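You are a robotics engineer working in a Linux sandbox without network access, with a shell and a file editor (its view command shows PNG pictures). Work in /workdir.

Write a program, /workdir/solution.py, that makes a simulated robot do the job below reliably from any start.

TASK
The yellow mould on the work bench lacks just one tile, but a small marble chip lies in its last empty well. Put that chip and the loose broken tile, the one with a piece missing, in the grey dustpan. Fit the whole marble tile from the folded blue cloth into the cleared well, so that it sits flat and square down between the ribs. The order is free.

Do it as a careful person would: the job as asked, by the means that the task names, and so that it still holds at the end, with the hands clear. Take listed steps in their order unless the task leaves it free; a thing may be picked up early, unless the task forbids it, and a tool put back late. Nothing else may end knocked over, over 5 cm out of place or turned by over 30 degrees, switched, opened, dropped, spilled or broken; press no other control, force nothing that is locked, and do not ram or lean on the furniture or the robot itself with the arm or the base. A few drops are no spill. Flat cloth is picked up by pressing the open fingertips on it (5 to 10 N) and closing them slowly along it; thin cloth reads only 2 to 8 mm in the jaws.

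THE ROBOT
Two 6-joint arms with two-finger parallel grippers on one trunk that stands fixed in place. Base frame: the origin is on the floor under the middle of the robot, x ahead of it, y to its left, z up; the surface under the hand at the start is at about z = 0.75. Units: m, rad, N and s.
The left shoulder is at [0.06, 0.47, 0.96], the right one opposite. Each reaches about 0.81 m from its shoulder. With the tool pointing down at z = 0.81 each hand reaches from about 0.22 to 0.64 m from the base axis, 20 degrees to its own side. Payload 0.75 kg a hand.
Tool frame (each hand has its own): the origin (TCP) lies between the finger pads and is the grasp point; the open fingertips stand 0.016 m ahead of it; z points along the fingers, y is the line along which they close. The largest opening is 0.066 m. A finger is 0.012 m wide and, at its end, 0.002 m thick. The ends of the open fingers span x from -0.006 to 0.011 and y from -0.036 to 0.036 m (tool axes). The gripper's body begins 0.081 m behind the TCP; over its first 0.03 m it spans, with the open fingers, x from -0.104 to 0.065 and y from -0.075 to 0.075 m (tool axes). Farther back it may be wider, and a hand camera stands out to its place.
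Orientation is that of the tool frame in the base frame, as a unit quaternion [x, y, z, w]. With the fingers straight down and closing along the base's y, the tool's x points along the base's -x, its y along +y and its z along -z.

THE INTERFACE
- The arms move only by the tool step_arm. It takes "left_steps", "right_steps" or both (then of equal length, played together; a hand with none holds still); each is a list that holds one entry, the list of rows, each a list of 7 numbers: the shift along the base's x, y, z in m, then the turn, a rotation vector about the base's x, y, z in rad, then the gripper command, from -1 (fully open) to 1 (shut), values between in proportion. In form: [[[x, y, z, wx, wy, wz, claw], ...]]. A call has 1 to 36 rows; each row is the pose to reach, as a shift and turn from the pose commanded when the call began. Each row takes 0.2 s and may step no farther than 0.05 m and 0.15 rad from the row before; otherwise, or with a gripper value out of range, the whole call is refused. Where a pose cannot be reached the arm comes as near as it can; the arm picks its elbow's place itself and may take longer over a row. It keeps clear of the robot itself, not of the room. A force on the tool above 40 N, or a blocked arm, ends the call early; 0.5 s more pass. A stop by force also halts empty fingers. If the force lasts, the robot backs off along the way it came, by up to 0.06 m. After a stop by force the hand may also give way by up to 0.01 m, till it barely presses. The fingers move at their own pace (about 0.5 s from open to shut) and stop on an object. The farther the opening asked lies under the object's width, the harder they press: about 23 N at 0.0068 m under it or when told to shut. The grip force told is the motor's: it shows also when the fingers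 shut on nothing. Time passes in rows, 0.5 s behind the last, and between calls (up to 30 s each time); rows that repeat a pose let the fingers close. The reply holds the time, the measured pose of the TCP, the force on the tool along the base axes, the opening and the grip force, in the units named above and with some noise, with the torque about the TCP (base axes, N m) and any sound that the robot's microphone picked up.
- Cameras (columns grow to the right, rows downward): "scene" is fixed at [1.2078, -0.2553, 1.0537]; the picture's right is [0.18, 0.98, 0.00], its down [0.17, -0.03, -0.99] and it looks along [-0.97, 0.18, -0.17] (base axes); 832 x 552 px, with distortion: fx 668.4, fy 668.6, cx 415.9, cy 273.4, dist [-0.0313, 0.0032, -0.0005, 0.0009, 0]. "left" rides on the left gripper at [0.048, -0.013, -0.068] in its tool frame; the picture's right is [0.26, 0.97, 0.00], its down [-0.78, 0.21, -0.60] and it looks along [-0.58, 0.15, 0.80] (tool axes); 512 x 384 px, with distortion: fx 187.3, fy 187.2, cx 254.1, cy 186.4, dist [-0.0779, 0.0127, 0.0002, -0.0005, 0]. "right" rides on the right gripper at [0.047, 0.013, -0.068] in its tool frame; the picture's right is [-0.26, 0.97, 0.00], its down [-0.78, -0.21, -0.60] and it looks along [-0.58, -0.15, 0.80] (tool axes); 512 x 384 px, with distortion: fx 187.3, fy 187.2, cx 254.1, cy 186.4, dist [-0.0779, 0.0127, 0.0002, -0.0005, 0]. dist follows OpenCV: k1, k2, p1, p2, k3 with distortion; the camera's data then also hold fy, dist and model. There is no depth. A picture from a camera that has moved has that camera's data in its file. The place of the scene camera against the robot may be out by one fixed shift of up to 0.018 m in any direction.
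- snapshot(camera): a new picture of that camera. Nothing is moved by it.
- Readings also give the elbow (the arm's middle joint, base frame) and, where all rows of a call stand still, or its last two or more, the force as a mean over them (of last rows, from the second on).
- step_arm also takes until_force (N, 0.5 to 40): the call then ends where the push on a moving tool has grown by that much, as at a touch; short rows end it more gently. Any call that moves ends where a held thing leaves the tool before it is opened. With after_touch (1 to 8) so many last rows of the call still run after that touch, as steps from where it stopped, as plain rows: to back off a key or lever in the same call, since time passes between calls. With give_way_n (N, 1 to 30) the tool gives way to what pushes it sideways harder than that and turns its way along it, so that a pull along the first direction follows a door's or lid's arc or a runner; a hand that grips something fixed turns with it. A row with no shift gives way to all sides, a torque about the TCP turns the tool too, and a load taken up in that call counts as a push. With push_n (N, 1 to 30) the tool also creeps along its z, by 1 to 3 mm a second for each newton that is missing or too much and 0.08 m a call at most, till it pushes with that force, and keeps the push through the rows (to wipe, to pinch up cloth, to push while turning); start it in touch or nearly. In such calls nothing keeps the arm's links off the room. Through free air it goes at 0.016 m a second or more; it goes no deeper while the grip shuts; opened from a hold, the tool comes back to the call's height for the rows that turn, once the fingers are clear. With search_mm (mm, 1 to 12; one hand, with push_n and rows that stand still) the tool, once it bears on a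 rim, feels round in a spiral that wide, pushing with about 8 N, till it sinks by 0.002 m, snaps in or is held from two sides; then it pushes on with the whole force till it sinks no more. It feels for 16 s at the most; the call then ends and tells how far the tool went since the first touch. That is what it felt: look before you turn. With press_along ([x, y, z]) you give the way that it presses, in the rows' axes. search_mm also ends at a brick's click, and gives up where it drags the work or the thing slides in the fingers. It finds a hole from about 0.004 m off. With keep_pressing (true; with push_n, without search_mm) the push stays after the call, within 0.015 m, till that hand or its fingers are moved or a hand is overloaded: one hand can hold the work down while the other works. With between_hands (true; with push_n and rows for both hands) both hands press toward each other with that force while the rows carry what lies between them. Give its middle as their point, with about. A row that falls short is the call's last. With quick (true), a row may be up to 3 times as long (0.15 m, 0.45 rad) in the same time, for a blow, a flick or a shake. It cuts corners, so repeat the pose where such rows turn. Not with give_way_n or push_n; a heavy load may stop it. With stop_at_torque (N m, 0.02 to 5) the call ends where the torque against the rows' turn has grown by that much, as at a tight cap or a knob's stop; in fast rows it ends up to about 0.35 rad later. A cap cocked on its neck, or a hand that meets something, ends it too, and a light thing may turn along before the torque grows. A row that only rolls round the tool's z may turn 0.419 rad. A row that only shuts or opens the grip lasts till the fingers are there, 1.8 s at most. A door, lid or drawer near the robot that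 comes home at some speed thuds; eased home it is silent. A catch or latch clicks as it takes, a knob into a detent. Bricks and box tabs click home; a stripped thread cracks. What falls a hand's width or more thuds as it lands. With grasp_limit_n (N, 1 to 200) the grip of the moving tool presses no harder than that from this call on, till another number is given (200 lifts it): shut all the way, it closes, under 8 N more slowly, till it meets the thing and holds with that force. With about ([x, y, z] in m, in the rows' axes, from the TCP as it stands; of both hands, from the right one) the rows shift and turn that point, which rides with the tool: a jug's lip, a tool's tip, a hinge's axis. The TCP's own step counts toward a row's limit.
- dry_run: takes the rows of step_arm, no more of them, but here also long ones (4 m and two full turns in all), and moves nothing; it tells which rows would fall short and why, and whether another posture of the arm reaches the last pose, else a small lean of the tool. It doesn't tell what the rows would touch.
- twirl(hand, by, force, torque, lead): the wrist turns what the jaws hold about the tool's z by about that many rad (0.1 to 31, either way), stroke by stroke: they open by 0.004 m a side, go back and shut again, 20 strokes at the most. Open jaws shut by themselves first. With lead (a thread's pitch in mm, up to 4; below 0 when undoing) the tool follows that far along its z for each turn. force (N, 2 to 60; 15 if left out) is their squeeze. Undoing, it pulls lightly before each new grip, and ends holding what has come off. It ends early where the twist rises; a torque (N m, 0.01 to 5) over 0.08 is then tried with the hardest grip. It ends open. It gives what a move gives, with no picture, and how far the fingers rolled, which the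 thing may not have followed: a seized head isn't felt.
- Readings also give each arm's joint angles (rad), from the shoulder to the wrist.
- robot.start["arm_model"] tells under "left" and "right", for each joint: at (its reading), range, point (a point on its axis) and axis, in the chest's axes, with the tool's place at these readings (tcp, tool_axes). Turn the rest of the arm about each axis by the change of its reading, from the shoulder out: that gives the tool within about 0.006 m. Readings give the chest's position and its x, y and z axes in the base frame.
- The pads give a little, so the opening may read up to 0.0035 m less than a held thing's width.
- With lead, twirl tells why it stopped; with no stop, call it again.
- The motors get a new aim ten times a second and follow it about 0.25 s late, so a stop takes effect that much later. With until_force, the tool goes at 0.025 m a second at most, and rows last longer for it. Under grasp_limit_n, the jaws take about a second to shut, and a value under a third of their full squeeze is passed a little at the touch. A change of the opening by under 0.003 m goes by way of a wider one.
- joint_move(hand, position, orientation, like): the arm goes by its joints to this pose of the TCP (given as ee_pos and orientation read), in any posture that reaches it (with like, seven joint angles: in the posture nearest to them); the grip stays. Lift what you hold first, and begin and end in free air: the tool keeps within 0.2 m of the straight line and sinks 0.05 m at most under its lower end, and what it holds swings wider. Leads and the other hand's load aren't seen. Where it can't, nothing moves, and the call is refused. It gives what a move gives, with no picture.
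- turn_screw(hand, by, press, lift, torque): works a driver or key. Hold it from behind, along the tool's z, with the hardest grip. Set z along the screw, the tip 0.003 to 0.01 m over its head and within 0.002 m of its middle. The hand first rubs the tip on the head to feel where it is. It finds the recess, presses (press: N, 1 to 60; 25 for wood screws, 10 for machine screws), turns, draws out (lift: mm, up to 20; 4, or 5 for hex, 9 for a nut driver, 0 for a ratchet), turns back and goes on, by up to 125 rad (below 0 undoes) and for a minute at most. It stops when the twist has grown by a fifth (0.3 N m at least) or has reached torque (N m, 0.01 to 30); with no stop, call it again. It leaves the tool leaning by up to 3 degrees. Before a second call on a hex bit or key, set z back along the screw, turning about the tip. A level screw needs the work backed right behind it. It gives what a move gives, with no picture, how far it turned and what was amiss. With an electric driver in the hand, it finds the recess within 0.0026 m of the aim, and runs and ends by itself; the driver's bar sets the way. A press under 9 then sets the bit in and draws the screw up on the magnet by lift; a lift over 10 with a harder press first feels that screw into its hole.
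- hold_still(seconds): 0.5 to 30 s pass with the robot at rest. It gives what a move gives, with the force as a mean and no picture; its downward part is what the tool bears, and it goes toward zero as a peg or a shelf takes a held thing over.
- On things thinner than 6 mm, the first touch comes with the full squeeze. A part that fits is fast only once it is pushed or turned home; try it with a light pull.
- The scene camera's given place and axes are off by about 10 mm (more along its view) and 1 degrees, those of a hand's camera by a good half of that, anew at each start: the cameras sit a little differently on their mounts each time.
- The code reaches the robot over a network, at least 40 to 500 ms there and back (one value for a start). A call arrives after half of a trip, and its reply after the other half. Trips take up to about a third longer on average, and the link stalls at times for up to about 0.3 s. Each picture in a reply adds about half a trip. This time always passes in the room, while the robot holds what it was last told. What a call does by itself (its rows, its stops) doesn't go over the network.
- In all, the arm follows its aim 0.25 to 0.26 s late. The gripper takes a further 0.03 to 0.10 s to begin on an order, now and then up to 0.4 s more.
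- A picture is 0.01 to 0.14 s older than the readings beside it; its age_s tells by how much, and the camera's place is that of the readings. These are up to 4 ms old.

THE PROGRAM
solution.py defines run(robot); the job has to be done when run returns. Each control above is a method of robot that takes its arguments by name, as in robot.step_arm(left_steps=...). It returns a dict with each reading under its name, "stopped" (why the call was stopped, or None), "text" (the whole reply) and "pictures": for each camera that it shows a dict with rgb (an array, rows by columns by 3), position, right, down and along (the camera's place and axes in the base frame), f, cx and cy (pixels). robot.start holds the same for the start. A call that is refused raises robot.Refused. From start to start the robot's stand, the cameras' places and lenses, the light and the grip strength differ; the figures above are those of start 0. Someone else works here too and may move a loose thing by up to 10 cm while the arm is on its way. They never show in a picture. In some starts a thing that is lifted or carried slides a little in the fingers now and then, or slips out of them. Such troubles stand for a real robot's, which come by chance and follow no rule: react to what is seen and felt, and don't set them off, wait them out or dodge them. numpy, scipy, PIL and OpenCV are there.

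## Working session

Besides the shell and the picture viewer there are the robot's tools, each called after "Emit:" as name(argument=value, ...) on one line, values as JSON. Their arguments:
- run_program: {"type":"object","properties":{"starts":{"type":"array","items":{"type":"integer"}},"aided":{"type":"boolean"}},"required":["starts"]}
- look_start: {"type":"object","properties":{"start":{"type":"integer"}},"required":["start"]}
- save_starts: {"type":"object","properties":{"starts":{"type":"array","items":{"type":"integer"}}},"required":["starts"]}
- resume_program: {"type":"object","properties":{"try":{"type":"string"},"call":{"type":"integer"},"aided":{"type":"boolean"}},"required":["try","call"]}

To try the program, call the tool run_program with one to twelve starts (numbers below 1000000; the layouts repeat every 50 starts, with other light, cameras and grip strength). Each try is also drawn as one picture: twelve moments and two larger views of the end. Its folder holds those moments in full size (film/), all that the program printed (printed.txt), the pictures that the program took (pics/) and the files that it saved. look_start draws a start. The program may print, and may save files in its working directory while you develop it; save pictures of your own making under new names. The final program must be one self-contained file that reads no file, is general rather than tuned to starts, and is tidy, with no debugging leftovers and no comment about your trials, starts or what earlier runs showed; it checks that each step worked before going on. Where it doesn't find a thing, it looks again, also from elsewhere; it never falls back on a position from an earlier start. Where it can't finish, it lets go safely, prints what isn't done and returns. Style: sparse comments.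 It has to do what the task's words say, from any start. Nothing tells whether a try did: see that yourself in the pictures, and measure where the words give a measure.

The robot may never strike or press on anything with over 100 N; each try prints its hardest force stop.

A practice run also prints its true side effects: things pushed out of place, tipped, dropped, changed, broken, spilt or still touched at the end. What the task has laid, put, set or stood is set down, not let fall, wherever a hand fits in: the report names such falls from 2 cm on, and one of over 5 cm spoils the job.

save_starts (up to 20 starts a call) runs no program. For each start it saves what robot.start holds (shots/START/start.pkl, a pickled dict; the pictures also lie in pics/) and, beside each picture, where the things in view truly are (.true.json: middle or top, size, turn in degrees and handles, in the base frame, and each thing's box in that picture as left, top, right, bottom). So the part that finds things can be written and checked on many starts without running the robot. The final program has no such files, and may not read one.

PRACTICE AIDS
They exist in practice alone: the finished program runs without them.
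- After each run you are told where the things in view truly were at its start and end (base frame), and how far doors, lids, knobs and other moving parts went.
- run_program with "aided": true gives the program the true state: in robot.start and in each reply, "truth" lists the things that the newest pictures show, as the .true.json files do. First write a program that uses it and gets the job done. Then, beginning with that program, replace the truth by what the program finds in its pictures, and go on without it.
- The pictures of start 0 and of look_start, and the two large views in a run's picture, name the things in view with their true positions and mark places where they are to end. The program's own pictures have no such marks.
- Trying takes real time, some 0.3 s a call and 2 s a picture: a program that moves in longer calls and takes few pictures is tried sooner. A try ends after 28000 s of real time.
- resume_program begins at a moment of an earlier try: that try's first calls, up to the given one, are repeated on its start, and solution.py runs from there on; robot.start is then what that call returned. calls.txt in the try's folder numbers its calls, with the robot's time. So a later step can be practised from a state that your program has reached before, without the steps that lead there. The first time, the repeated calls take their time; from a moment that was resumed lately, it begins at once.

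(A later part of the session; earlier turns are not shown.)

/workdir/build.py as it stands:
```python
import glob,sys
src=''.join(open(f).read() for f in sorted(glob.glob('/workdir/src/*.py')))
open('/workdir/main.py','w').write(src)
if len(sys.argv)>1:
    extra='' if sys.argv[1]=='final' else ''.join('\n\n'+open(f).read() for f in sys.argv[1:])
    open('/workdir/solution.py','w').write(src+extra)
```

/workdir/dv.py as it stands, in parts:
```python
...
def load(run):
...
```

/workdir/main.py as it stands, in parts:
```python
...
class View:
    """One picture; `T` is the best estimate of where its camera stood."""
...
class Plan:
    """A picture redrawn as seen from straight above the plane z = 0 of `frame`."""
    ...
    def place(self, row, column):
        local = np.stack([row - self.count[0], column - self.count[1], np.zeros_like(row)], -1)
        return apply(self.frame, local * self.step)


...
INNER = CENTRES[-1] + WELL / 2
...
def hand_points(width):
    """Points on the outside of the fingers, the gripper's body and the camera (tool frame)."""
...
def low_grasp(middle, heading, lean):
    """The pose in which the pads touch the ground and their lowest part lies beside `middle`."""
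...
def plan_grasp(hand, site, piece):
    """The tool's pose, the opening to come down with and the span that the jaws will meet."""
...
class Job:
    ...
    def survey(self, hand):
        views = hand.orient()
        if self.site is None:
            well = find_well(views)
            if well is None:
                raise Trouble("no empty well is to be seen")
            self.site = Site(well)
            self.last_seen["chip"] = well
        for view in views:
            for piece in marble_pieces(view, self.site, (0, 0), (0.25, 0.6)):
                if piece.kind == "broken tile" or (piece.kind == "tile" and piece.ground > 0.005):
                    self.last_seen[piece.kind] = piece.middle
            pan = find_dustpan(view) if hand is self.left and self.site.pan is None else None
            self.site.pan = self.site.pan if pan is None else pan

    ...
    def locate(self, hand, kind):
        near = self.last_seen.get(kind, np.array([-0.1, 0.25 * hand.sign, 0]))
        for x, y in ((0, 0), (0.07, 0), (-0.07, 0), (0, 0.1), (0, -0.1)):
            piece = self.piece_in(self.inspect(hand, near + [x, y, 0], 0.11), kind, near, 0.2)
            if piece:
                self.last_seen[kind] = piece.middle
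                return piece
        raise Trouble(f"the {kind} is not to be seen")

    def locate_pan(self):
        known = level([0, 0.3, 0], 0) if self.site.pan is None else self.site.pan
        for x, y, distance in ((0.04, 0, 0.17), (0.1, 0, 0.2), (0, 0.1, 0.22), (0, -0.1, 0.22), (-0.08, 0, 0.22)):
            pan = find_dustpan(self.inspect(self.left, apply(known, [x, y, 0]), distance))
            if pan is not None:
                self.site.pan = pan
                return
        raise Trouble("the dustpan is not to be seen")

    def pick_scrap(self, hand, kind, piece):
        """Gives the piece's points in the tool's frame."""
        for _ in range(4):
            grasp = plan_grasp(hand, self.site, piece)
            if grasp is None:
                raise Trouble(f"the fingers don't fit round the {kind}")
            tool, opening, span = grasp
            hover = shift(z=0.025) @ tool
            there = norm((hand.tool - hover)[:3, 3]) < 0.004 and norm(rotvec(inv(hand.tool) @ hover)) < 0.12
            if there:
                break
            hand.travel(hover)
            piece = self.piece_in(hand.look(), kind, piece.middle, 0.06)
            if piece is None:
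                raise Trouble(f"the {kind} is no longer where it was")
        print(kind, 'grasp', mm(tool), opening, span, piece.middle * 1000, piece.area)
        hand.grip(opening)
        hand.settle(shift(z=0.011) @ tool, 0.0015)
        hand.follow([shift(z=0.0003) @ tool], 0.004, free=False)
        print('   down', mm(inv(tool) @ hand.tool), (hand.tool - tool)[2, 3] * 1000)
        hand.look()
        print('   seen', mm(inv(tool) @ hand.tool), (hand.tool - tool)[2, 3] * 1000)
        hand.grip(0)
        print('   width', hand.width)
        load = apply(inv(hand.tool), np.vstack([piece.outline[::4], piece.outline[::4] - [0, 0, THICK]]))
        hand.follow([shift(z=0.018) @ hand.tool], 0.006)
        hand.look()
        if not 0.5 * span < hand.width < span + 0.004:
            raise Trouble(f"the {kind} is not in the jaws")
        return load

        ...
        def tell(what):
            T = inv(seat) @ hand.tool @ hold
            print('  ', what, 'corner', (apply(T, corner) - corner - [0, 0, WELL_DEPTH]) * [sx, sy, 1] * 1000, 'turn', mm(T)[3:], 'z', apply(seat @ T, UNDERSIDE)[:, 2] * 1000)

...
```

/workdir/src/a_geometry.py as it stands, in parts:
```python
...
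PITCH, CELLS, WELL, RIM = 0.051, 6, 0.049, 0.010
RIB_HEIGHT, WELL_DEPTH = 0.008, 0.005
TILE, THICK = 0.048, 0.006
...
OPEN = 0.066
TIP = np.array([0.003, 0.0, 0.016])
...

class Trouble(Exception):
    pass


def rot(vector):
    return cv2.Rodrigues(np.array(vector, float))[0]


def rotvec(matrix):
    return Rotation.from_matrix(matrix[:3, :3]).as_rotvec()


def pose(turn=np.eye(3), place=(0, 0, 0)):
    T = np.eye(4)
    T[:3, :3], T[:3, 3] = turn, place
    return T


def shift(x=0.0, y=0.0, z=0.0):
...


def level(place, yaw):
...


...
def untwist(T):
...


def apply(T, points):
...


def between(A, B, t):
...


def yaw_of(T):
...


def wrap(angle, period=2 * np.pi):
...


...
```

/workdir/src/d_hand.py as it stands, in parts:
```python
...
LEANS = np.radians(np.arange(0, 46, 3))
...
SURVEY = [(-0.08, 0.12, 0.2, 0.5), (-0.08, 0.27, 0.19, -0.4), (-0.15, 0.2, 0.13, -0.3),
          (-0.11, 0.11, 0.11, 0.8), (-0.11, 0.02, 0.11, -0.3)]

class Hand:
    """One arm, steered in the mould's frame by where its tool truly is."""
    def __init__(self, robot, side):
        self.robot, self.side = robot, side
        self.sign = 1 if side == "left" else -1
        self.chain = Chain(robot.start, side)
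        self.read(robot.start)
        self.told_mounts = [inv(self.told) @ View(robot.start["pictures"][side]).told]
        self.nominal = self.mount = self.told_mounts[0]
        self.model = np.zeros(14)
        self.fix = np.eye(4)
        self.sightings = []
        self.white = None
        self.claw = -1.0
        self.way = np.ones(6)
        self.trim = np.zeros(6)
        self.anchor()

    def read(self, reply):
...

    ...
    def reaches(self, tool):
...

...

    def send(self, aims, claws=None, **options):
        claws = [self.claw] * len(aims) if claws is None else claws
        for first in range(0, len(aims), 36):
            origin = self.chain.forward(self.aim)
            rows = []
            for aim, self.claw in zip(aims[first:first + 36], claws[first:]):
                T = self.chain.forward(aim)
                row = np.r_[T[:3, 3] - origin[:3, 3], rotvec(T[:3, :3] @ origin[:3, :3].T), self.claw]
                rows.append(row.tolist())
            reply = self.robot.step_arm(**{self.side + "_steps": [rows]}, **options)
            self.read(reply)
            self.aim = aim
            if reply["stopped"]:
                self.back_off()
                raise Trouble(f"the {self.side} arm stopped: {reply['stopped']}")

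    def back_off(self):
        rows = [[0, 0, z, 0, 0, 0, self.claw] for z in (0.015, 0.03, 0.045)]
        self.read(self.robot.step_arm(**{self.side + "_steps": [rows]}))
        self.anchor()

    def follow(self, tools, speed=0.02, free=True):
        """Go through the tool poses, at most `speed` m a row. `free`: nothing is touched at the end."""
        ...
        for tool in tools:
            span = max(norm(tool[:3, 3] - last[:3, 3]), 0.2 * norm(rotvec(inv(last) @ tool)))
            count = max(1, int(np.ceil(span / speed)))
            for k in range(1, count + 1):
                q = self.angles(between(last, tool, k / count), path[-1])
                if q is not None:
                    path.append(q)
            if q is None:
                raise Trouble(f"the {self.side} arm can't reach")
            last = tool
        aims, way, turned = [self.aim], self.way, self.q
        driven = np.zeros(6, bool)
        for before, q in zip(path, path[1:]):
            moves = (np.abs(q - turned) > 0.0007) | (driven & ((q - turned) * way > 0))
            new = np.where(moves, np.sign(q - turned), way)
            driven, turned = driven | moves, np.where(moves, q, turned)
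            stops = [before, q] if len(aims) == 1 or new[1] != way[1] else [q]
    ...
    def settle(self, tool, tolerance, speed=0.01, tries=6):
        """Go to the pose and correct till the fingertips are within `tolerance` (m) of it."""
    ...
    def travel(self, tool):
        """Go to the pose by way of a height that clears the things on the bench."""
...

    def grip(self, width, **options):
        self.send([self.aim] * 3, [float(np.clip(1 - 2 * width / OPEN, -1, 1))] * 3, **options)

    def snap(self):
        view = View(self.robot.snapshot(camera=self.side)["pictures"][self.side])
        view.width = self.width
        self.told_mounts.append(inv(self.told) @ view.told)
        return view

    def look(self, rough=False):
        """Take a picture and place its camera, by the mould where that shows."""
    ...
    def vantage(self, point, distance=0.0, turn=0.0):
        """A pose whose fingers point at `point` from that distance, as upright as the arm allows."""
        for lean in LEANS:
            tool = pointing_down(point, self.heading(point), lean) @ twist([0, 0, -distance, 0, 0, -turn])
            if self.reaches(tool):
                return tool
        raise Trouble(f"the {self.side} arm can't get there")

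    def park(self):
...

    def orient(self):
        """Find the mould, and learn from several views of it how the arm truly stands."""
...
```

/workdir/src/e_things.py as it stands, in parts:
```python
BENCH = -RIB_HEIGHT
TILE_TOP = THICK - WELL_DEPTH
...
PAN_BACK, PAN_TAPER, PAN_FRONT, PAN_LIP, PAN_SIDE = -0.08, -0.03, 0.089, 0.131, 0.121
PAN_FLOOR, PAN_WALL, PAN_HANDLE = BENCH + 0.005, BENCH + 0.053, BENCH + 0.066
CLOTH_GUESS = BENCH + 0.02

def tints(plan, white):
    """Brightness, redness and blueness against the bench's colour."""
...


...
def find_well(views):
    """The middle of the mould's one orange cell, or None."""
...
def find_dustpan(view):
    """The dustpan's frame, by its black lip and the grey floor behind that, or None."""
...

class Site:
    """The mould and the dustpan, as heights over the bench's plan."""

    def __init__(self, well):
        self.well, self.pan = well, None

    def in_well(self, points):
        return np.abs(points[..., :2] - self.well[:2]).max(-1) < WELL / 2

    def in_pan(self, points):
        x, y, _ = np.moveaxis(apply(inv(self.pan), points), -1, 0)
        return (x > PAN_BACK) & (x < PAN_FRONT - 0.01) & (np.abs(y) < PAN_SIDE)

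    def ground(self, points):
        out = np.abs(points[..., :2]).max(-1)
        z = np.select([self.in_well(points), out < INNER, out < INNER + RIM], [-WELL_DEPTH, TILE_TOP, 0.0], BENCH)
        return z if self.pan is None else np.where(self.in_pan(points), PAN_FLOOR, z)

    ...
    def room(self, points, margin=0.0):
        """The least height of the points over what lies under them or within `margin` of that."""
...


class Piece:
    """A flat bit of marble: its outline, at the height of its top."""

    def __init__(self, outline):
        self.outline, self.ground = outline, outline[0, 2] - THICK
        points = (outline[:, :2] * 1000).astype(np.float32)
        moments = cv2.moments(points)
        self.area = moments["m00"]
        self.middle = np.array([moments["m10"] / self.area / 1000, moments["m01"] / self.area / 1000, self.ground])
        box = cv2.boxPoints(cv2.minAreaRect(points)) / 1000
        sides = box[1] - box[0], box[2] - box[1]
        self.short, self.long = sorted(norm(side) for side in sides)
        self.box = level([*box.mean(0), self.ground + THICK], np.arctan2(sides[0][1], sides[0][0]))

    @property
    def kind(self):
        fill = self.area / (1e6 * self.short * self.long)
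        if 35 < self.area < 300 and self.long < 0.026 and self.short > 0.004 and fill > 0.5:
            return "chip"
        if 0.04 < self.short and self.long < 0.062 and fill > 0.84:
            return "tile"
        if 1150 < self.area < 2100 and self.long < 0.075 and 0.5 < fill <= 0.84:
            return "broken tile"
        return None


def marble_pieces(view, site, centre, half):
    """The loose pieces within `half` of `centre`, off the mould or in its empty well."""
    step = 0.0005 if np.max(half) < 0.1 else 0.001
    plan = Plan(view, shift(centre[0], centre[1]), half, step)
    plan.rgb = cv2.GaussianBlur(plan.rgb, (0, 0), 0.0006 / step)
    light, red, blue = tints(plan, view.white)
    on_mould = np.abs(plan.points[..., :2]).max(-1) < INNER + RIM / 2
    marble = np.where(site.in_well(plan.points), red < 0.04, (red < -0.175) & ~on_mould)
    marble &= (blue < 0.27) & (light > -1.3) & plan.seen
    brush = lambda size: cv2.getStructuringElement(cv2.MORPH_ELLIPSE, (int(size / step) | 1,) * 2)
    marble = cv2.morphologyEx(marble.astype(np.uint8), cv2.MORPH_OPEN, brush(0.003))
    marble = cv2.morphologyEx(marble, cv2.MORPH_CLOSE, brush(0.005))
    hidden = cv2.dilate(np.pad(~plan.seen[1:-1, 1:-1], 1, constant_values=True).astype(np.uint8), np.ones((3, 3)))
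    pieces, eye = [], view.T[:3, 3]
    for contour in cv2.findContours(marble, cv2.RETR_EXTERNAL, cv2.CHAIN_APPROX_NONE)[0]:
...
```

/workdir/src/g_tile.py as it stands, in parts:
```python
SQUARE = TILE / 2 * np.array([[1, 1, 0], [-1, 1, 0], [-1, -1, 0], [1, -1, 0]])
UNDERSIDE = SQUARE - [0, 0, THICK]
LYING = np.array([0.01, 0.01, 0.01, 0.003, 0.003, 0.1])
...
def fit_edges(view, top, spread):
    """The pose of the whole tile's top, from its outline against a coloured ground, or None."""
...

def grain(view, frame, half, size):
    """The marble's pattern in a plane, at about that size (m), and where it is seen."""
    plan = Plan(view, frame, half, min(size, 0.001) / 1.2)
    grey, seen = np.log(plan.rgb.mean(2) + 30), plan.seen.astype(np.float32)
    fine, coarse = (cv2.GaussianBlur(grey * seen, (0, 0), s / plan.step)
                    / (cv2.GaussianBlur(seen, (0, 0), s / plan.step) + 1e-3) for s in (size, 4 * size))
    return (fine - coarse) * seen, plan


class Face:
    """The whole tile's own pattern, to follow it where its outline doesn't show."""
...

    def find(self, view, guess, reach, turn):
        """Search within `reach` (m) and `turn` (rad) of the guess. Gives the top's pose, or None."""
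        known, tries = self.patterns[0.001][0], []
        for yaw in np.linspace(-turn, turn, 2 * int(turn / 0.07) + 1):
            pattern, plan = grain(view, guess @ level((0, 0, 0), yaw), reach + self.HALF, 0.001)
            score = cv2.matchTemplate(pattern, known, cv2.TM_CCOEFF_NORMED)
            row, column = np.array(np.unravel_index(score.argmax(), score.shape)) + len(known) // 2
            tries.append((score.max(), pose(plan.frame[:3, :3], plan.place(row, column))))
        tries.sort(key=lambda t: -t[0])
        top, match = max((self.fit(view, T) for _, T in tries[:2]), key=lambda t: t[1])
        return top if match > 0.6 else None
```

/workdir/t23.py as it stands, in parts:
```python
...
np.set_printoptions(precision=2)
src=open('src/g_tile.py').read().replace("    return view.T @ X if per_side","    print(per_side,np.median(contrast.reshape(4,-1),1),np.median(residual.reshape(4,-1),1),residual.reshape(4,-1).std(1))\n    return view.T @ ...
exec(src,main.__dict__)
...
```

View /workdir/tmp/a.png

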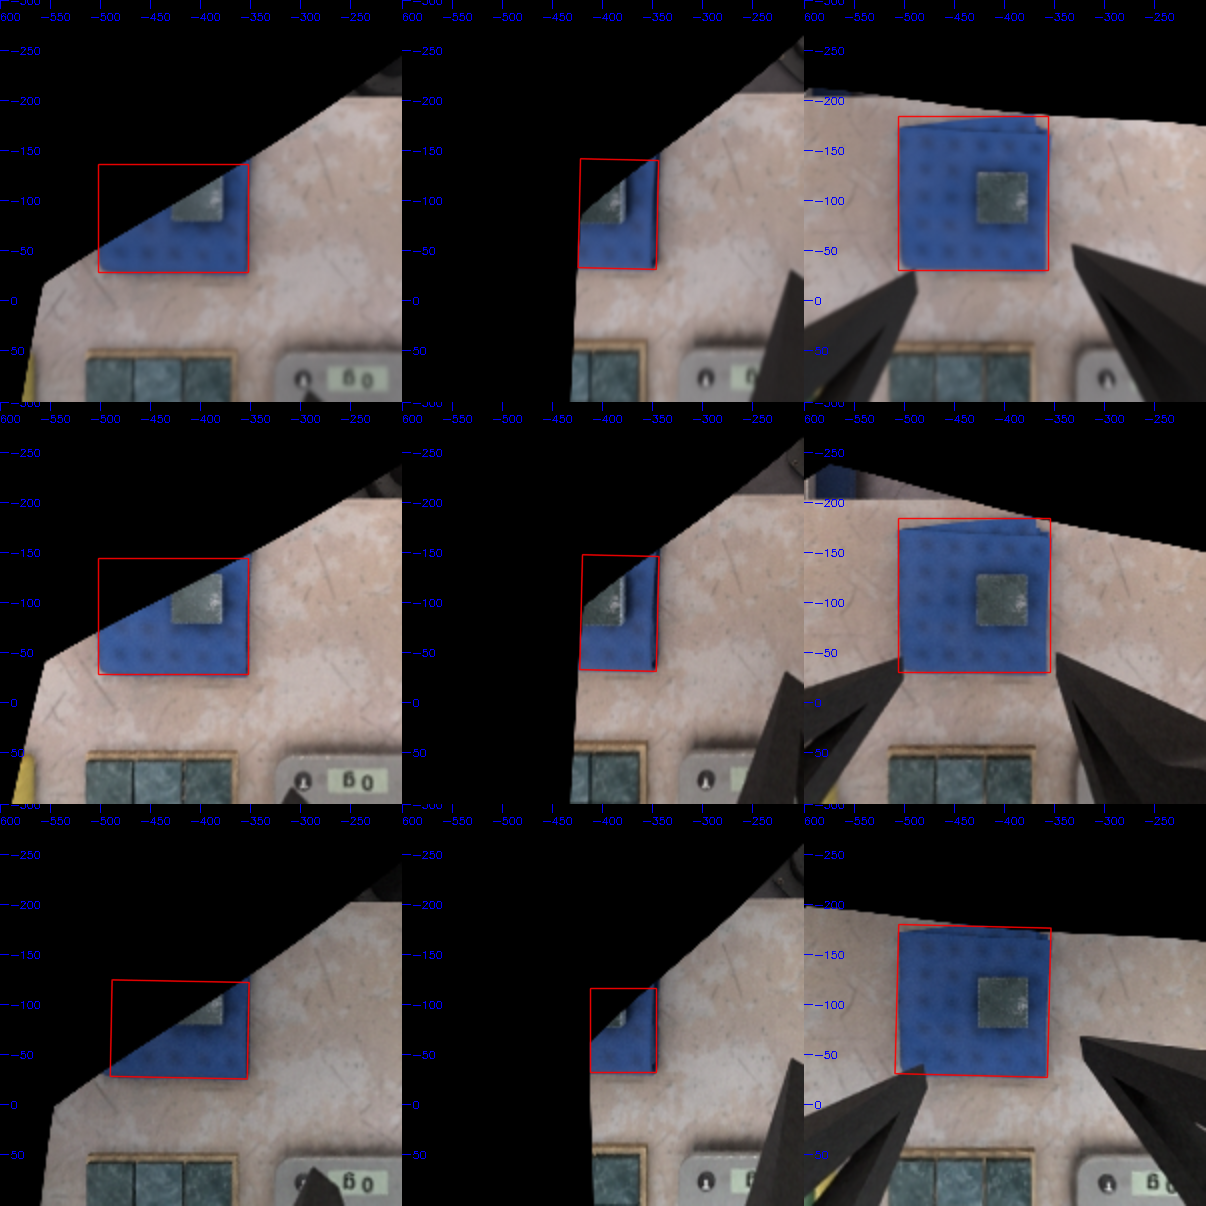

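```bash
cd /workdir && cp -r src src_v1 && python3 - <<'E'
import re
def sub(path, old, new, count=1):
    s=open(path).read()
    assert old in s, (path, old)
    open(path,'w').write(s.replace(old,new,count))

p='src/d_hand.py'
sub(p,"""          (-0.11, 0.11, 0.11, 0.8), (-0.11, 0.02, 0.11, -0.3)]""","""          (-0.11, 0.11, 0.11, 0.8), (-0.01, 0.1, 0.1, 0.0), (-0.11, 0.02, 0.11, -0.3)]""")
sub(p,"""        self.claw = -1.0
""","""        self.claw, self.held = -1.0, 0.0
""")
sub(p,"""                raise Trouble(f"the {self.side} arm stopped: {reply['stopped']}")
""","""                raise Trouble(f"the {self.side} arm stopped: {reply['stopped']}")
            if self.width < 0.6 * self.held:
                raise Trouble(f"the {self.side} hand has lost its load")
""")
sub(p,"for z in (0.015, 0.03, 0.045)]","for z in (0.012, 0.024, 0.033)]")
sub(p,"""    def grip(self, width, **options):
        self.send([self.aim] * 3, [float(np.clip(1 - 2 * width / OPEN, -1, 1))] * 3, **options)
""","""    def grip(self, width):
        self.claw, self.held = float(np.clip(1 - 2 * width / OPEN, -1, 1)), 0.0
        self.send([self.aim] * 3)
""")
sub(p,"""    def send(self, aims, claws=None, **options):
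        claws = [self.claw] * len(aims) if claws is None else claws
""","""    def send(self, aims):
""")
sub(p,"for aim, self.claw in zip(aims[first:first + 36], claws[first:]):","for aim in aims[first:first + 36]:")
sub(p,"""{self.side + "_steps": [rows]}, **options)""","""{self.side + "_steps": [rows]})""")
sub(p,"""        view.width = self.width
""","")

p='src/e_things.py'
sub(p,"CLOTH_GUESS = BENCH + 0.02","CLOTH = BENCH + 0.02")
sub(p,'''class Site:
    """The mould and the dustpan, as heights over the bench's plan."""

    def __init__(self, well):
        self.well, self.pan = well, None
''','''def bounding_box(outline):
    """The frame and the two sides of the least rectangle round a level outline."""
    corners = cv2.boxPoints(cv2.minAreaRect((outline[:, :2] * 1000).astype(np.float32))) / 1000
    a, b = corners[1] - corners[0], corners[2] - corners[1]
    return level([*corners.mean(0), outline[0, 2]], np.arctan2(a[1], a[0])), np.array([norm(a), norm(b)])


def contours(mask):
    return cv2.findContours(mask.astype(np.uint8), cv2.RETR_EXTERNAL, cv2.CHAIN_APPROX_NONE)[0]


def find_cloth(view):
    """The box of the folded cloth's top, or None."""
    plan = Plan(view, shift(*view.T[:2, 3], CLOTH), 0.25, 0.002)
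    blue = ((tints(plan, view.white)[2] > 0.3) & plan.seen & (plan.points[..., 0] > -0.3)).astype(np.uint8)
    contour = max(contours(cv2.morphologyEx(blue, cv2.MORPH_OPEN, np.ones((5, 5)))), key=cv2.contourArea, default=None)
    if contour is None or not 0.018 < cv2.contourArea(contour) * plan.step ** 2 < 0.028:
        return None
    return bounding_box(plan.place(contour[:, 0, 1], contour[:, 0, 0]))


class Site:
    """The mould, the dustpan and the cloth, as heights over the bench's plan."""

    def __init__(self, well):
        self.well, self.pan, self.cloth = well, None, None

    def on_cloth(self, points):
        if self.cloth is None:
            return np.zeros(points.shape[:-1], bool)
        frame, sides = self.cloth
        return np.all(np.abs(apply(inv(frame), points)[..., :2]) < sides / 2, -1)
''')
sub(p,"""        z = np.select([self.in_well(points), out < INNER, out < INNER + RIM], [-WELL_DEPTH, TILE_TOP, 0.0], BENCH)
""","""        z = np.select([self.in_well(points), out < INNER, out < INNER + RIM, self.on_cloth(points)],
                      [-WELL_DEPTH, TILE_TOP, 0.0, CLOTH], BENCH)
""")
s=open(p).read()
a=s.index('class Piece:')
s=s[:a]+'''class Piece:
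    """A flat bit of marble: its outline, at the height of its top."""

    def __init__(self, outline, stands_out=True):
        self.outline, self.stands_out = outline, stands_out
        moments = cv2.moments((outline[:, :2] * 1000).astype(np.float32))
        self.area = moments["m00"]
        self.middle = np.r_[np.array([moments["m10"], moments["m01"]]) / self.area / 1000, outline[0, 2] - THICK]
        self.box, self.sides = bounding_box(outline)

    @property
    def kind(self):
        short, long = sorted(self.sides)
        fill = self.area / (1e6 * short * long)
        if 35 < self.area < 300 and long < 0.026 and short > 0.004 and fill > 0.5:
            return "chip"
        if 0.04 < short and long < 0.062 and fill > 0.84:
            return "tile"
        if 1150 < self.area < 2100 and long < 0.075 and 0.5 < fill <= 0.84:
            return "broken tile"
        return None


def marble_colour(plan, white, site):
    """Where the plan shows marble, and where that tells it from the ground: not over the laid tiles."""
    light, red, blue = tints(plan, white)
    out = np.abs(plan.points[..., :2]).max(-1)
    in_well = site.in_well(plan.points)
    marble = np.where(in_well, red < 0.04, red < -0.175) & (blue < 0.27) & (light > -1.3)
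    return marble, in_well | (out > INNER + RIM / 2)


def marble_pieces(view, site, centre, half):
    """The loose pieces within `half` of `centre`, off the mould or in its empty well."""
    step = 0.0005 if np.max(half) < 0.1 else 0.001
    plan = Plan(view, shift(centre[0], centre[1]), half, step)
    plan.rgb = cv2.GaussianBlur(plan.rgb, (0, 0), 0.0006 / step)
    marble, telling = marble_colour(plan, view.white, site)
    brush = lambda size: cv2.getStructuringElement(cv2.MORPH_ELLIPSE, (int(size / step) | 1,) * 2)
    marble = cv2.morphologyEx((marble & telling & plan.seen).astype(np.uint8), cv2.MORPH_OPEN, brush(0.003))
    marble = cv2.morphologyEx(marble, cv2.MORPH_CLOSE, brush(0.005))
    hidden = np.pad(~(plan.seen & telling)[1:-1, 1:-1], 1, constant_values=True)
    hidden = cv2.dilate(hidden.astype(np.uint8), np.ones((3, 3)))
    pieces, eye = [], view.T[:3, 3]
    for contour in contours(marble):
        columns, rows = contour[:, 0].T
        if cv2.contourArea(contour) * step ** 2 < 30e-6 or hidden[rows, columns].mean() > 0.05:
            continue
        outline = plan.place(rows, columns)
        at = lambda ground: eye + (outline - eye) * (1 - (ground + THICK / 2) / eye[2])
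        ground = CLOTH if site.on_cloth(at(CLOTH).mean(0)) else min(site.ground(outline.mean(0)), 0.0)
        pieces.append(Piece(at(ground) + [0, 0, THICK / 2]))
    return pieces


def find_changed(view, before, site, piece, near):
    return None
'''
open(p,'w').write(s)

p='src/g_tile.py'
sub(p,'''    def find(self, view, guess, reach, turn):
        """Search within `reach` (m) and `turn` (rad) of the guess. Gives the top's pose, or None."""
        known, tries = self.patterns[0.001][0], []
        for yaw in np.linspace(-turn, turn, 2 * int(turn / 0.07) + 1):''','''    def find(self, view, guess, reach):
        """Search within `reach` (m) of the guess, at any turn. Gives the top's pose, or None."""
        known, tries = self.patterns[0.001][0], []
        for yaw in np.radians(np.arange(0, 360, 5)):''')
sub(p,'''def grain(''','''def whole_tile(top, ground):
    """The tile as a piece that lies on a ground of that height."""
    outline = apply(top, np.vstack([np.linspace(a, b, 96) for a, b in zip(SQUARE, np.roll(SQUARE, -1, 0))]))
    outline[:, 2] = ground + THICK
    return Piece(outline, stands_out=False)


def grain(''')
E
cat > src/h_job.py <<'E'


TRIES = 10
CLEARANCE = 0.01
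# Where the scrap is laid and where it is carried in over the tapering side, in the dustpan's frame.
SPOTS = {"broken tile": (0.01, 0.02), "chip": (0.01, -0.05)}
GATE = 0.06
SEARCH = [(0, 0, 0.11), (0.07, 0, 0.11), (-0.06, 0, 0.11), (0, 0.1, 0.11), (0, -0.1, 0.11), (0, 0.2, 0.18), (0, -0.2, 0.18)]
QUARTERS = np.arange(-1, 3) * np.pi / 2


class Job:
    def __init__(self, robot):
        self.robot = robot
        self.left, self.right = Hand(robot, "left"), Hand(robot, "right")
        self.site = None
        self.surveys = {}
        self.shapes = {}
        self.near = {"broken tile": np.array([-0.1, 0.25, 0]), "tile": np.array([-0.1, -0.35, 0])}
        self.load = None
        self.face = None

    def survey(self, hand):
        views = hand.orient()
        if self.site is None:
            well = find_well(views)
            if well is None:
                raise Trouble("no empty well is to be seen")
            self.site, self.near["chip"] = Site(well), well
        self.surveys[hand] = [view for view in views[1:] if view.on_mould]
        for view in views:
            for piece in marble_pieces(view, self.site, (0, 0), (0.25, 0.6)):
                if piece.kind in ("broken tile", "tile"):
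                    self.near[piece.kind] = piece.middle
            if hand is self.left and self.site.pan is None:
                self.site.pan = find_dustpan(view)
        return True

    def inspect(self, hand, tool):
        if hand.claw > -1:
            hand.grip(OPEN)
        hand.travel(tool)
        view = hand.look()
        if hand is self.right:
            self.site.cloth = find_cloth(view) or self.site.cloth
        return view

    def piece_in(self, view, kind, near, half):
        pieces = [p for p in marble_pieces(view, self.site, near, half) if p.kind == kind]
        return min(pieces, key=lambda p: norm(p.middle - near), default=None)

    def locate(self, hand, kind):
        """Look where the piece was last, then round about. On the laid tiles it shows only as a change."""
        near = self.near[kind]
        aside = lambda view: norm(view.T[:2, 3] + 0.25 * view.T[2, 3] * view.T[:2, 2] - near[:2]) + 0.5 * view.T[2, 3]
        earlier = sorted(self.surveys[hand], key=aside) if kind in self.shapes else []
        stands = [(near + [x, y, 0], distance) for x, y, distance in SEARCH]
        on_mould = np.abs(near[:2]).max() < INNER + RIM
        for stand in earlier[:2 * on_mould] + stands[:1] + earlier[2 * on_mould:] + stands[1:]:
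            known = isinstance(stand, View)
            try:
                view = self.inspect(hand, stand.T @ inv(hand.mount) if known else hand.vantage(*stand))
            except OutOfReach:
                continue
            piece = self.piece_in(view, kind, near, 0.2)
            if piece is None and known:
                piece = find_changed(view, stand, self.site, self.shapes[kind], near)
            if piece:
                self.near[kind] = piece.middle
                return piece
        raise Trouble(f"the {kind} is not to be seen")

    def locate_pan(self):
        known = level([0, 0.3, 0], 0) if self.site.pan is None else self.site.pan
        for x, y, distance in ((0.04, 0, 0.17), (0.1, 0, 0.2), (0, 0.1, 0.22), (0, -0.1, 0.22), (-0.08, 0, 0.22)):
            pan = find_dustpan(self.inspect(self.left, self.left.vantage(apply(known, [x, y, 0]), distance)))
            if pan is not None:
                self.site.pan = pan
                return
        raise Trouble("the dustpan is not to be seen")

    def see_closely(self, view, kind, piece):
        piece = self.piece_in(view, kind, piece.middle, 0.06)
        if piece is None:
            raise Trouble(f"the {kind} is no longer where it was")
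        top = fit_edges(view, piece.box, LYING) if kind == "tile" else None
        if top is not None:
            self.face = Face(view, top)
            piece = Piece(whole_tile(top, piece.middle[2]).outline)
        if kind not in self.shapes or top is not None:
            self.shapes[kind] = piece
        return piece

    def pick(self, hand, kind, piece):
        for attempt in range(4):
            grasp = plan_grasp(hand, self.site, piece)
            if grasp is None:
                raise Trouble(f"the fingers don't fit round the {kind}")
            tool, opening, span = grasp
            hover = shift(z=0.025) @ tool
            off = untwist(inv(hand.tool) @ hover)
            if attempt and norm(off[:3]) < 0.004 and norm(off[3:]) < 0.12:
                break
            view = self.inspect(hand, hover)
            if piece.stands_out:
                piece = self.see_closely(view, kind, piece)
        hand.grip(opening)
        hand.settle(shift(z=0.011) @ tool, 0.0015)
        hand.follow([shift(z=0.0003) @ tool], 0.004, free=False)
        hand.grip(0)
        if not 0.5 * span < hand.width < span + 0.005:
            raise Trouble(f"the {kind} is not in the jaws")
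        hand.held = hand.width
        self.load = apply(inv(hand.tool), np.vstack([piece.outline[::4], piece.outline[::4] - [0, 0, THICK]]))
        hand.follow([shift(z=0.014) @ hand.tool], 0.006)
        return piece

    def carry(self, hand, corners, upright):
        """Carry the load low along the corners, turning the hand to the pose that `upright` gives for a place."""
        start, points = hand.tool, np.vstack([self.load, hand_points(hand.width)])
        corners = [apply(start, TIP)] + list(corners)
        route = np.vstack([np.linspace(a, b, int(norm(a - b) / 0.015) + 2)[1:] for a, b in zip(corners, corners[1:])])
        tools = []
        for k, point in enumerate(route * [1, 1, 0]):
            turn = between(start, upright(point), min(1.0, (k / 11) ** 2))[:3, :3]
            tools.append(pose(turn, point - turn @ TIP))
        rises = np.array([CLEARANCE - self.site.room(apply(tool, points), 0.008) for tool in tools])
        rises = (rises - 0.008 * np.abs(np.subtract.outer(*[np.arange(len(rises))] * 2))).max(1)
        tools = [shift(z=rise) @ tool for rise, tool in zip(rises, tools)]
        hand.follow([shift(z=max(0.0, tools[0][2, 3] - start[2, 3])) @ start] + tools, 0.02)

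    def release(self, hand):
        hand.grip(hand.width + 0.012)
        self.load = None
        hand.follow([shift(z=0.02) @ hand.tool], 0.008)

    def set_down(self, hand):
        points = apply(hand.tool, np.vstack([self.load, hand_points(hand.width)]))
        hand.follow([shift(z=-self.site.room(points) - 0.001) @ hand.tool], 0.004, free=False)
        self.release(hand)

    def bin(self, kind):
        """One go at a piece of scrap. True when it is seen to lie in the dustpan."""
        hand, site = self.left, self.site
        self.locate_pan()
        piece = self.locate(hand, kind)
        x, y, _ = apply(inv(site.pan), piece.middle)
        if abs(x) < 0.065 and abs(y) < PAN_SIDE - 0.025:
            return True
        self.pick(hand, kind, piece)
        outside, inside = np.sign(y) * (PAN_SIDE + 0.05), np.sign(y) * (PAN_SIDE - 0.05)
        corners = [(x, outside)] * bool(x < PAN_BACK and abs(y) < abs(outside))
        corners += [(GATE, outside), (GATE, inside)] * bool(x < PAN_BACK or abs(y) > PAN_SIDE)
        corners = apply(site.pan, [(*corner, 0) for corner in corners + [SPOTS[kind]]])
        self.carry(hand, corners, lambda point: hand.vantage(point + [0, 0, 0.03]))
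        hand.look()
        self.near[kind] = corners[-1]
        self.set_down(hand)
        return False

    def straddle(self, point, headings):
        """The most upright pose over `point`, with one of the headings, that the right arm reaches."""
        hand = self.right
        for lean in LEANS:
            for heading in sorted(headings, key=lambda h: abs(wrap(h - hand.heading(point))))[:2]:
                tool = low_grasp(point, heading, lean)
                if hand.reaches(tool):
                    return tool
        raise OutOfReach("the well is out of the right arm's reach")

    def lay_on_well(self, piece):
        hand, well = self.right, self.site.well
        hold = inv(hand.tool) @ shift(z=0.014) @ piece.box
        hold = hold @ level((0, 0, 0), -wrap(yaw_of(hold), np.pi / 2) * np.sign(hold[2, 2]))
        upright = self.straddle(well, QUARTERS)

        def over_well(height):
            tool = level((0, 0, 0), -wrap(yaw_of(upright @ hold), np.pi / 2)) @ upright
            underside, fingers = apply(tool @ hold, UNDERSIDE), apply(tool, hand_points(hand.width))
            lowest = min(underside[:, 2].min(), fingers[:, 2].min())
            return shift(*well[:2] - underside.mean(0)[:2], TILE_TOP + height - lowest) @ tool

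        self.carry(hand, [well], lambda point: upright)
        for height in (CLEARANCE, 0.005):
            hand.follow([over_well(height)], 0.008)
            view = hand.look()
            top = self.face and self.face.find(view, hand.tool @ hold, 0.008)
            hold = hold if top is None else inv(hand.tool) @ top
        self.near["tile"] = well
        hand.settle(over_well(0.0015), 0.0007, 0.003)
        self.release(hand)

    def tile_at_well(self):
        """The pose of the tile's top, if it was last seen at the well and is there."""
        well = self.site.well
        if self.face is None or norm((self.near["tile"] - well)[:2]) > 0.012:
            return None
        view = self.inspect(self.right, shift(z=0.025) @ self.straddle(well, QUARTERS))
        return self.face.find(view, shift(*well + [0, 0, 0.004]), 0.015)

    def nudge(self, top):
        """Push the side that rides on a rib into the well, by closing the jaws a little."""
        hand, well = self.right, self.site.well
        corners = apply(top, UNDERSIDE) - well

        def rides(bearing):
            x, _, z = apply(level((0, 0, 0), -bearing), corners).T
            return np.sort(x + 0.5 * z)[-2:].sum()

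        bearing = max(QUARTERS, key=rides)
        outward = rot([0, 0, bearing])[:, 0]
        tool = self.straddle(well - 0.0025 * outward + [0, 0, TILE_TOP + 0.0013], [bearing - np.pi / 2, bearing + np.pi / 2])
        self.inspect(hand, shift(z=0.012) @ tool)
        hand.settle(tool, 0.0008, 0.004)
        hand.look()
        hand.grip(2 * (TILE - WELL / 2 - 0.0007 - (apply(hand.tool, TIP) - well) @ outward))
        hand.grip(OPEN)
        hand.follow([shift(z=0.02) @ hand.tool], 0.008)

    def fit_tile(self):
        """One go at the whole tile. True when it is seen to sit in the well."""
        hand, well = self.right, self.site.well
        top = self.tile_at_well()
        if top is None:
            piece = self.locate(hand, "tile")
            top = self.tile_at_well()
        for nudges_left in range(5, -1, -1):
            if top is None:
                break
            off, askew = np.abs(top[:2, 3] - well[:2]).max(), abs(wrap(yaw_of(top), np.pi / 2))
            if off < 0.002 and apply(top, SQUARE)[:, 2].max() < TILE_TOP + 0.0018:
                return True
            piece = whole_tile(top, TILE_TOP)
            if off > 0.004 or askew > 0.04 or not nudges_left:
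                break
            self.nudge(top)
            top = self.tile_at_well()
        self.lay_on_well(self.pick(hand, "tile", piece))
        return False

    def recover(self, hand, kind):
        """Note where a load has gone, or set it down, and get the hand clear."""
        if self.load is not None:
            self.near[kind] = apply(hand.tool, TIP) * [1, 1, 0]
            hand.send([hand.aim] * 2)
            self.set_down(hand)
        self.release(hand)

    def persist(self, hand, kind, step):
        for _ in range(TRIES):
            try:
                if step():
                    return True
            except (Trouble, self.robot.Refused) as trouble:
                print(f"{kind}: {trouble}")
                try:
                    self.recover(hand, kind)
                except (Trouble, self.robot.Refused):
                    self.load = None
                    hand.grip(OPEN)
        return False
E
python3 - <<'E'
def sub(path, old, new, count=1):
    s=open(path).read()
    assert old in s, (path, old)
    open(path,'w').write(s.replace(old,new,count))
sub('/workdir/src/a_geometry.py','''class Trouble(Exception):
    pass
''','''class Trouble(Exception):
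    pass


class OutOfReach(Trouble):
    pass
''')
sub('/workdir/src/d_hand.py','''raise Trouble(f"the {self.side} arm can't reach")''','''raise OutOfReach(f"the {self.side} arm can't get there")''')
sub('/workdir/src/d_hand.py','''raise Trouble(f"the {self.side} arm can't get there")''','''raise OutOfReach(f"the {self.side} arm can't get there")''')
E
cat > dev/head.py <<'E'
import pickle, time, functools
np.set_printoptions(precision=1, suppress=True, linewidth=200)
LOG = []
def mm(T): return np.r_[T[:3, 3] * 1000, np.degrees(rotvec(T))]
def dump(): pickle.dump(LOG, open('log.pkl', 'wb'))
_look = Hand.look
def _logged(self, *a, **k):
    v = _look(self, *a, **k)
    w = View.__new__(View); w.__dict__.update(v.__dict__); w.rgb = v.rgb.astype(np.uint8); w.clear = v.clear.astype(np.uint8)
    LOG.append(dict(w.__dict__, side=self.side, mount=self.mount, tool=self.tool, q=self.q, width=self.width, tag=getattr(self, 'tag', ''), truth=getattr(self, 'truth', None)))
    v.index = len(LOG) - 1
    return v
Hand.look = _logged

def _snap(self):
    reply = self.robot.snapshot(camera=self.side)
    self.truth = reply.get('truth')
    view = View(reply["pictures"][self.side])
    self.told_mounts.append(inv(self.told) @ view.told)
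    return view
Hand.snap = _snap

def traced(cls, name, tell):
    f = getattr(cls, name)
    @functools.wraps(f)
    def g(self, *a, **k):
        r = f(self, *a, **k)
        s = tell(self, r, *a)
        if s: print(f'[{len(LOG) - 1}]', name, s)
        return r
    setattr(cls, name, g)
def short(T):
    if T is None: return 'None'
    return f'{(T[:3, 3] - [-.1275, -.0255, 0]) * 1000} yaw {np.degrees(wrap(yaw_of(T), np.pi / 2)):.1f} tilt {np.degrees(T[:2, 2])}'
traced(Job, 'locate', lambda s, r, h, k: f'{k} {r.middle * 1000} {r.area:.0f} {r.stands_out}')
traced(Job, 'pick', lambda s, r, h, k, p: f'{k} w {h.width * 1000:.1f}')
traced(Face, 'find', lambda s, r, *a: short(r))
traced(Job, 'nudge', lambda s, r, *a: 'done')
_recover = Job.recover
def _rec(self, hand, kind):
    print(f'   at {apply(hand.tool, TIP) * 1000} w {hand.width * 1000:.1f}')
    return _recover(self, hand, kind)
Job.recover = _rec
def resumed(robot):
    if 'arm_model' not in robot.start or 'left' not in robot.start.get('pictures', {}):
        old = pickle.load(open('/workdir/shots/0/start.pkl', 'rb'))
        robot.start.setdefault('arm_model', old['arm_model'])
        robot.start['pictures'] = {s: robot.snapshot(camera=s)['pictures'][s] for s in ('left', 'right')}
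E
cat > dev/e8.py <<'E'
def run(robot):
    resumed(robot)
    job = Job(robot)
    try:
        h = job.right; job.survey(h)
        print(job.persist(h, 'tile', job.fit_tile))
        h.park()
    finally:
        dump()
E
python3 build.py dev/head.py dev/e8.py && python3 -c "import solution"
```

```text
(no output)
```

Emit:
resume_program(try="011_start2", call=65, aided=true)

```text
start 2: the program ran to its end; ended at 239 s after 70 calls; force stops 0; side effects: none; picture: runs/017_start2/film.png
truly, at the start (base frame, m): broken tile middle [0.295, 0.175, 0.753], turned -90.0 degrees; dustpan top [0.42, 0.28, 0.755], turned 0.0 degrees; marble chip middle [0.327, -0.032, 0.755], turned -90.0 degrees; marble tile middle [0.35, -0.41, 0.773], turned -90.0 degrees; first row third well top [0.327, -0.032, 0.753], turned 90.0 degrees; marble tile middle [0.327, 0.121, 0.756], turned 180.0 degrees; marble tile middle [0.378, 0.121, 0.756], turned 90.0 degrees; marble tile middle [0.327, 0.07, 0.756], turned 90.0 degrees; marble tile middle [0.379, 0.07, 0.756], turned 90.0 degrees; marble tile middle [0.43, 0.121, 0.756], turned 0.0 degrees; marble tile middle [0.328, 0.019, 0.756], turned -90.0 degrees; marble tile middle [0.43, 0.07, 0.756], turned 180.0 degrees; marble tile middle [0.378, 0.019, 0.756], turned 180.0 degrees; marble tile middle [0.48, 0.121, 0.756], turned 180.0 degrees; dustpan middle [0.382, 0.28, 0.782], turned 0.0 degrees; marble tile middle [0.43, 0.019, 0.756], turned 0.0 degrees
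truly, at the end (base frame, m): broken tile middle [0.442, 0.294, 0.757], turned -115.0 degrees; dustpan top [0.42, 0.28, 0.755], turned 0.0 degrees; marble chip middle [0.424, 0.235, 0.756], turned -15.0 degrees; marble tile middle [0.327, -0.032, 0.756], turned -90.0 degrees; first row third well top [0.327, -0.032, 0.753], turned 90.0 degrees; folded cleaning cloth middle [0.35, -0.44, 0.76], turned -90.0 degrees; dustpan middle [0.382, 0.28, 0.782], turned 0.0 degrees; kitchen scale tare button middle [0.534, -0.305, 0.769], slid to -0.0 (shut 0.0, open 0.002); marble tile middle [0.327, -0.134, 0.756], turned -90.0 degrees; marble tile middle [0.378, -0.134, 0.756], turned -90.0 degrees; marble tile middle [0.327, 0.121, 0.756], turned 180.0 degrees; marble tile middle [0.378, 0.121, 0.756], turned 90.0 degrees; marble tile middle [0.43, -0.134, 0.756], turned 180.0 degrees; marble tile middle [0.43, 0.121, 0.756], turned 0.0 degrees; marble tile middle [0.481, -0.134, 0.756], turned 180.0 degrees; marble tile middle [0.327, -0.083, 0.756], turned -90.0 degrees
truly, parts that move: kitchen scale tare button slides from 0 (shut) to 2 (open) mm: -0 at the start, -0 to -0 on the way, -0 at the end
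[6] locate tile [-104.1 -403.    12. ] 2177 True
[8] pick tile w 46.8
tile: the right arm stopped: stopped in row 10 (right hand): the held thing left the tool; the commanded pose is now the measured one
   at [-115.  -333.2   45.1] w 0.0
[9] locate tile [-119.2 -327.1   -8. ] 1909 True
[10] pick tile w 46.8
[11] find [-1.7  0.2 13.9] yaw -0.1 tilt [-0.  -0.2]
[12] find [ 0.6 -0.6 11.8] yaw 0.0 tilt [-0.3 -0.1]
[13] find [1.2 0.4 3.8] yaw -0.2 tilt [-5.3  0.3]
[15] nudge done
[16] find [-0.6  0.5  1.3] yaw -0.0 tilt [0.1 0.2]
True
```

```bash
cd /workdir && cat > dev/e9.py <<'E'
def run(robot):
    job = Job(robot)
    rng = np.random.default_rng(int(abs(robot.start['left_ee_pos'][0]) * 1e6))
    try:
        job.right.park()
        h = job.left; job.survey(h); job.locate_pan()
        for v in job.surveys[h]: LOG[v.index]['tag'] = 'ref'
        plans = {'broken tile': [(-0.11, 0.12), (-0.04, 0.11), (0.02, 0.125)],
                 'chip': [(-0.09, 0.01), (-0.065, 0.04), (-0.03, 0.07), (0.0, 0.095), (0.025, 0.13)]}
        for kind, spots in plans.items():
            piece = job.locate(h, kind)
            for spot in spots:
                spot = np.r_[spot + rng.uniform(-0.012, 0.012, 2), 0]
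                job.pick(h, kind, piece)
                job.carry(h, [spot], lambda p: h.vantage(p + [0, 0, 0.03]))
                h.look()
                out = apply(h.tool, job.load[:len(job.load) // 2]); out[:, 2] = TILE_TOP + THICK
                job.set_down(h)
                aside = lambda view: norm(view.T[:2, 3] + 0.25 * view.T[2, 3] * view.T[:2, 2] - spot[:2]) + 0.5 * view.T[2, 3]
                for ref in sorted(job.surveys[h], key=aside)[:2]:
                    v = job.inspect(h, ref.T @ inv(h.mount))
                    LOG[v.index].update(ref=ref.index, kind=kind, spot=spot, shape=job.shapes[kind].outline, laid=out)
                d = np.vstack([np.linspace(a, b, 4, endpoint=False) for a, b in zip(out, np.roll(out, -1, 0))])
                piece = Piece(d, False)
            job.pick(h, kind, piece)
            job.carry(h, apply(job.site.pan, [(GATE, -0.17, 0), (GATE, -0.07, 0), (*SPOTS[kind], 0)]), lambda p: h.vantage(p + [0, 0, 0.03]))
            job.set_down(h)
    except Trouble as e:
        print('TROUBLE', e, apply(h.tool, TIP))
    finally:
        dump()
E
python3 build.py dev/head.py dev/e9.py && python3 -c "import solution"
```

```text
(no output)
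```

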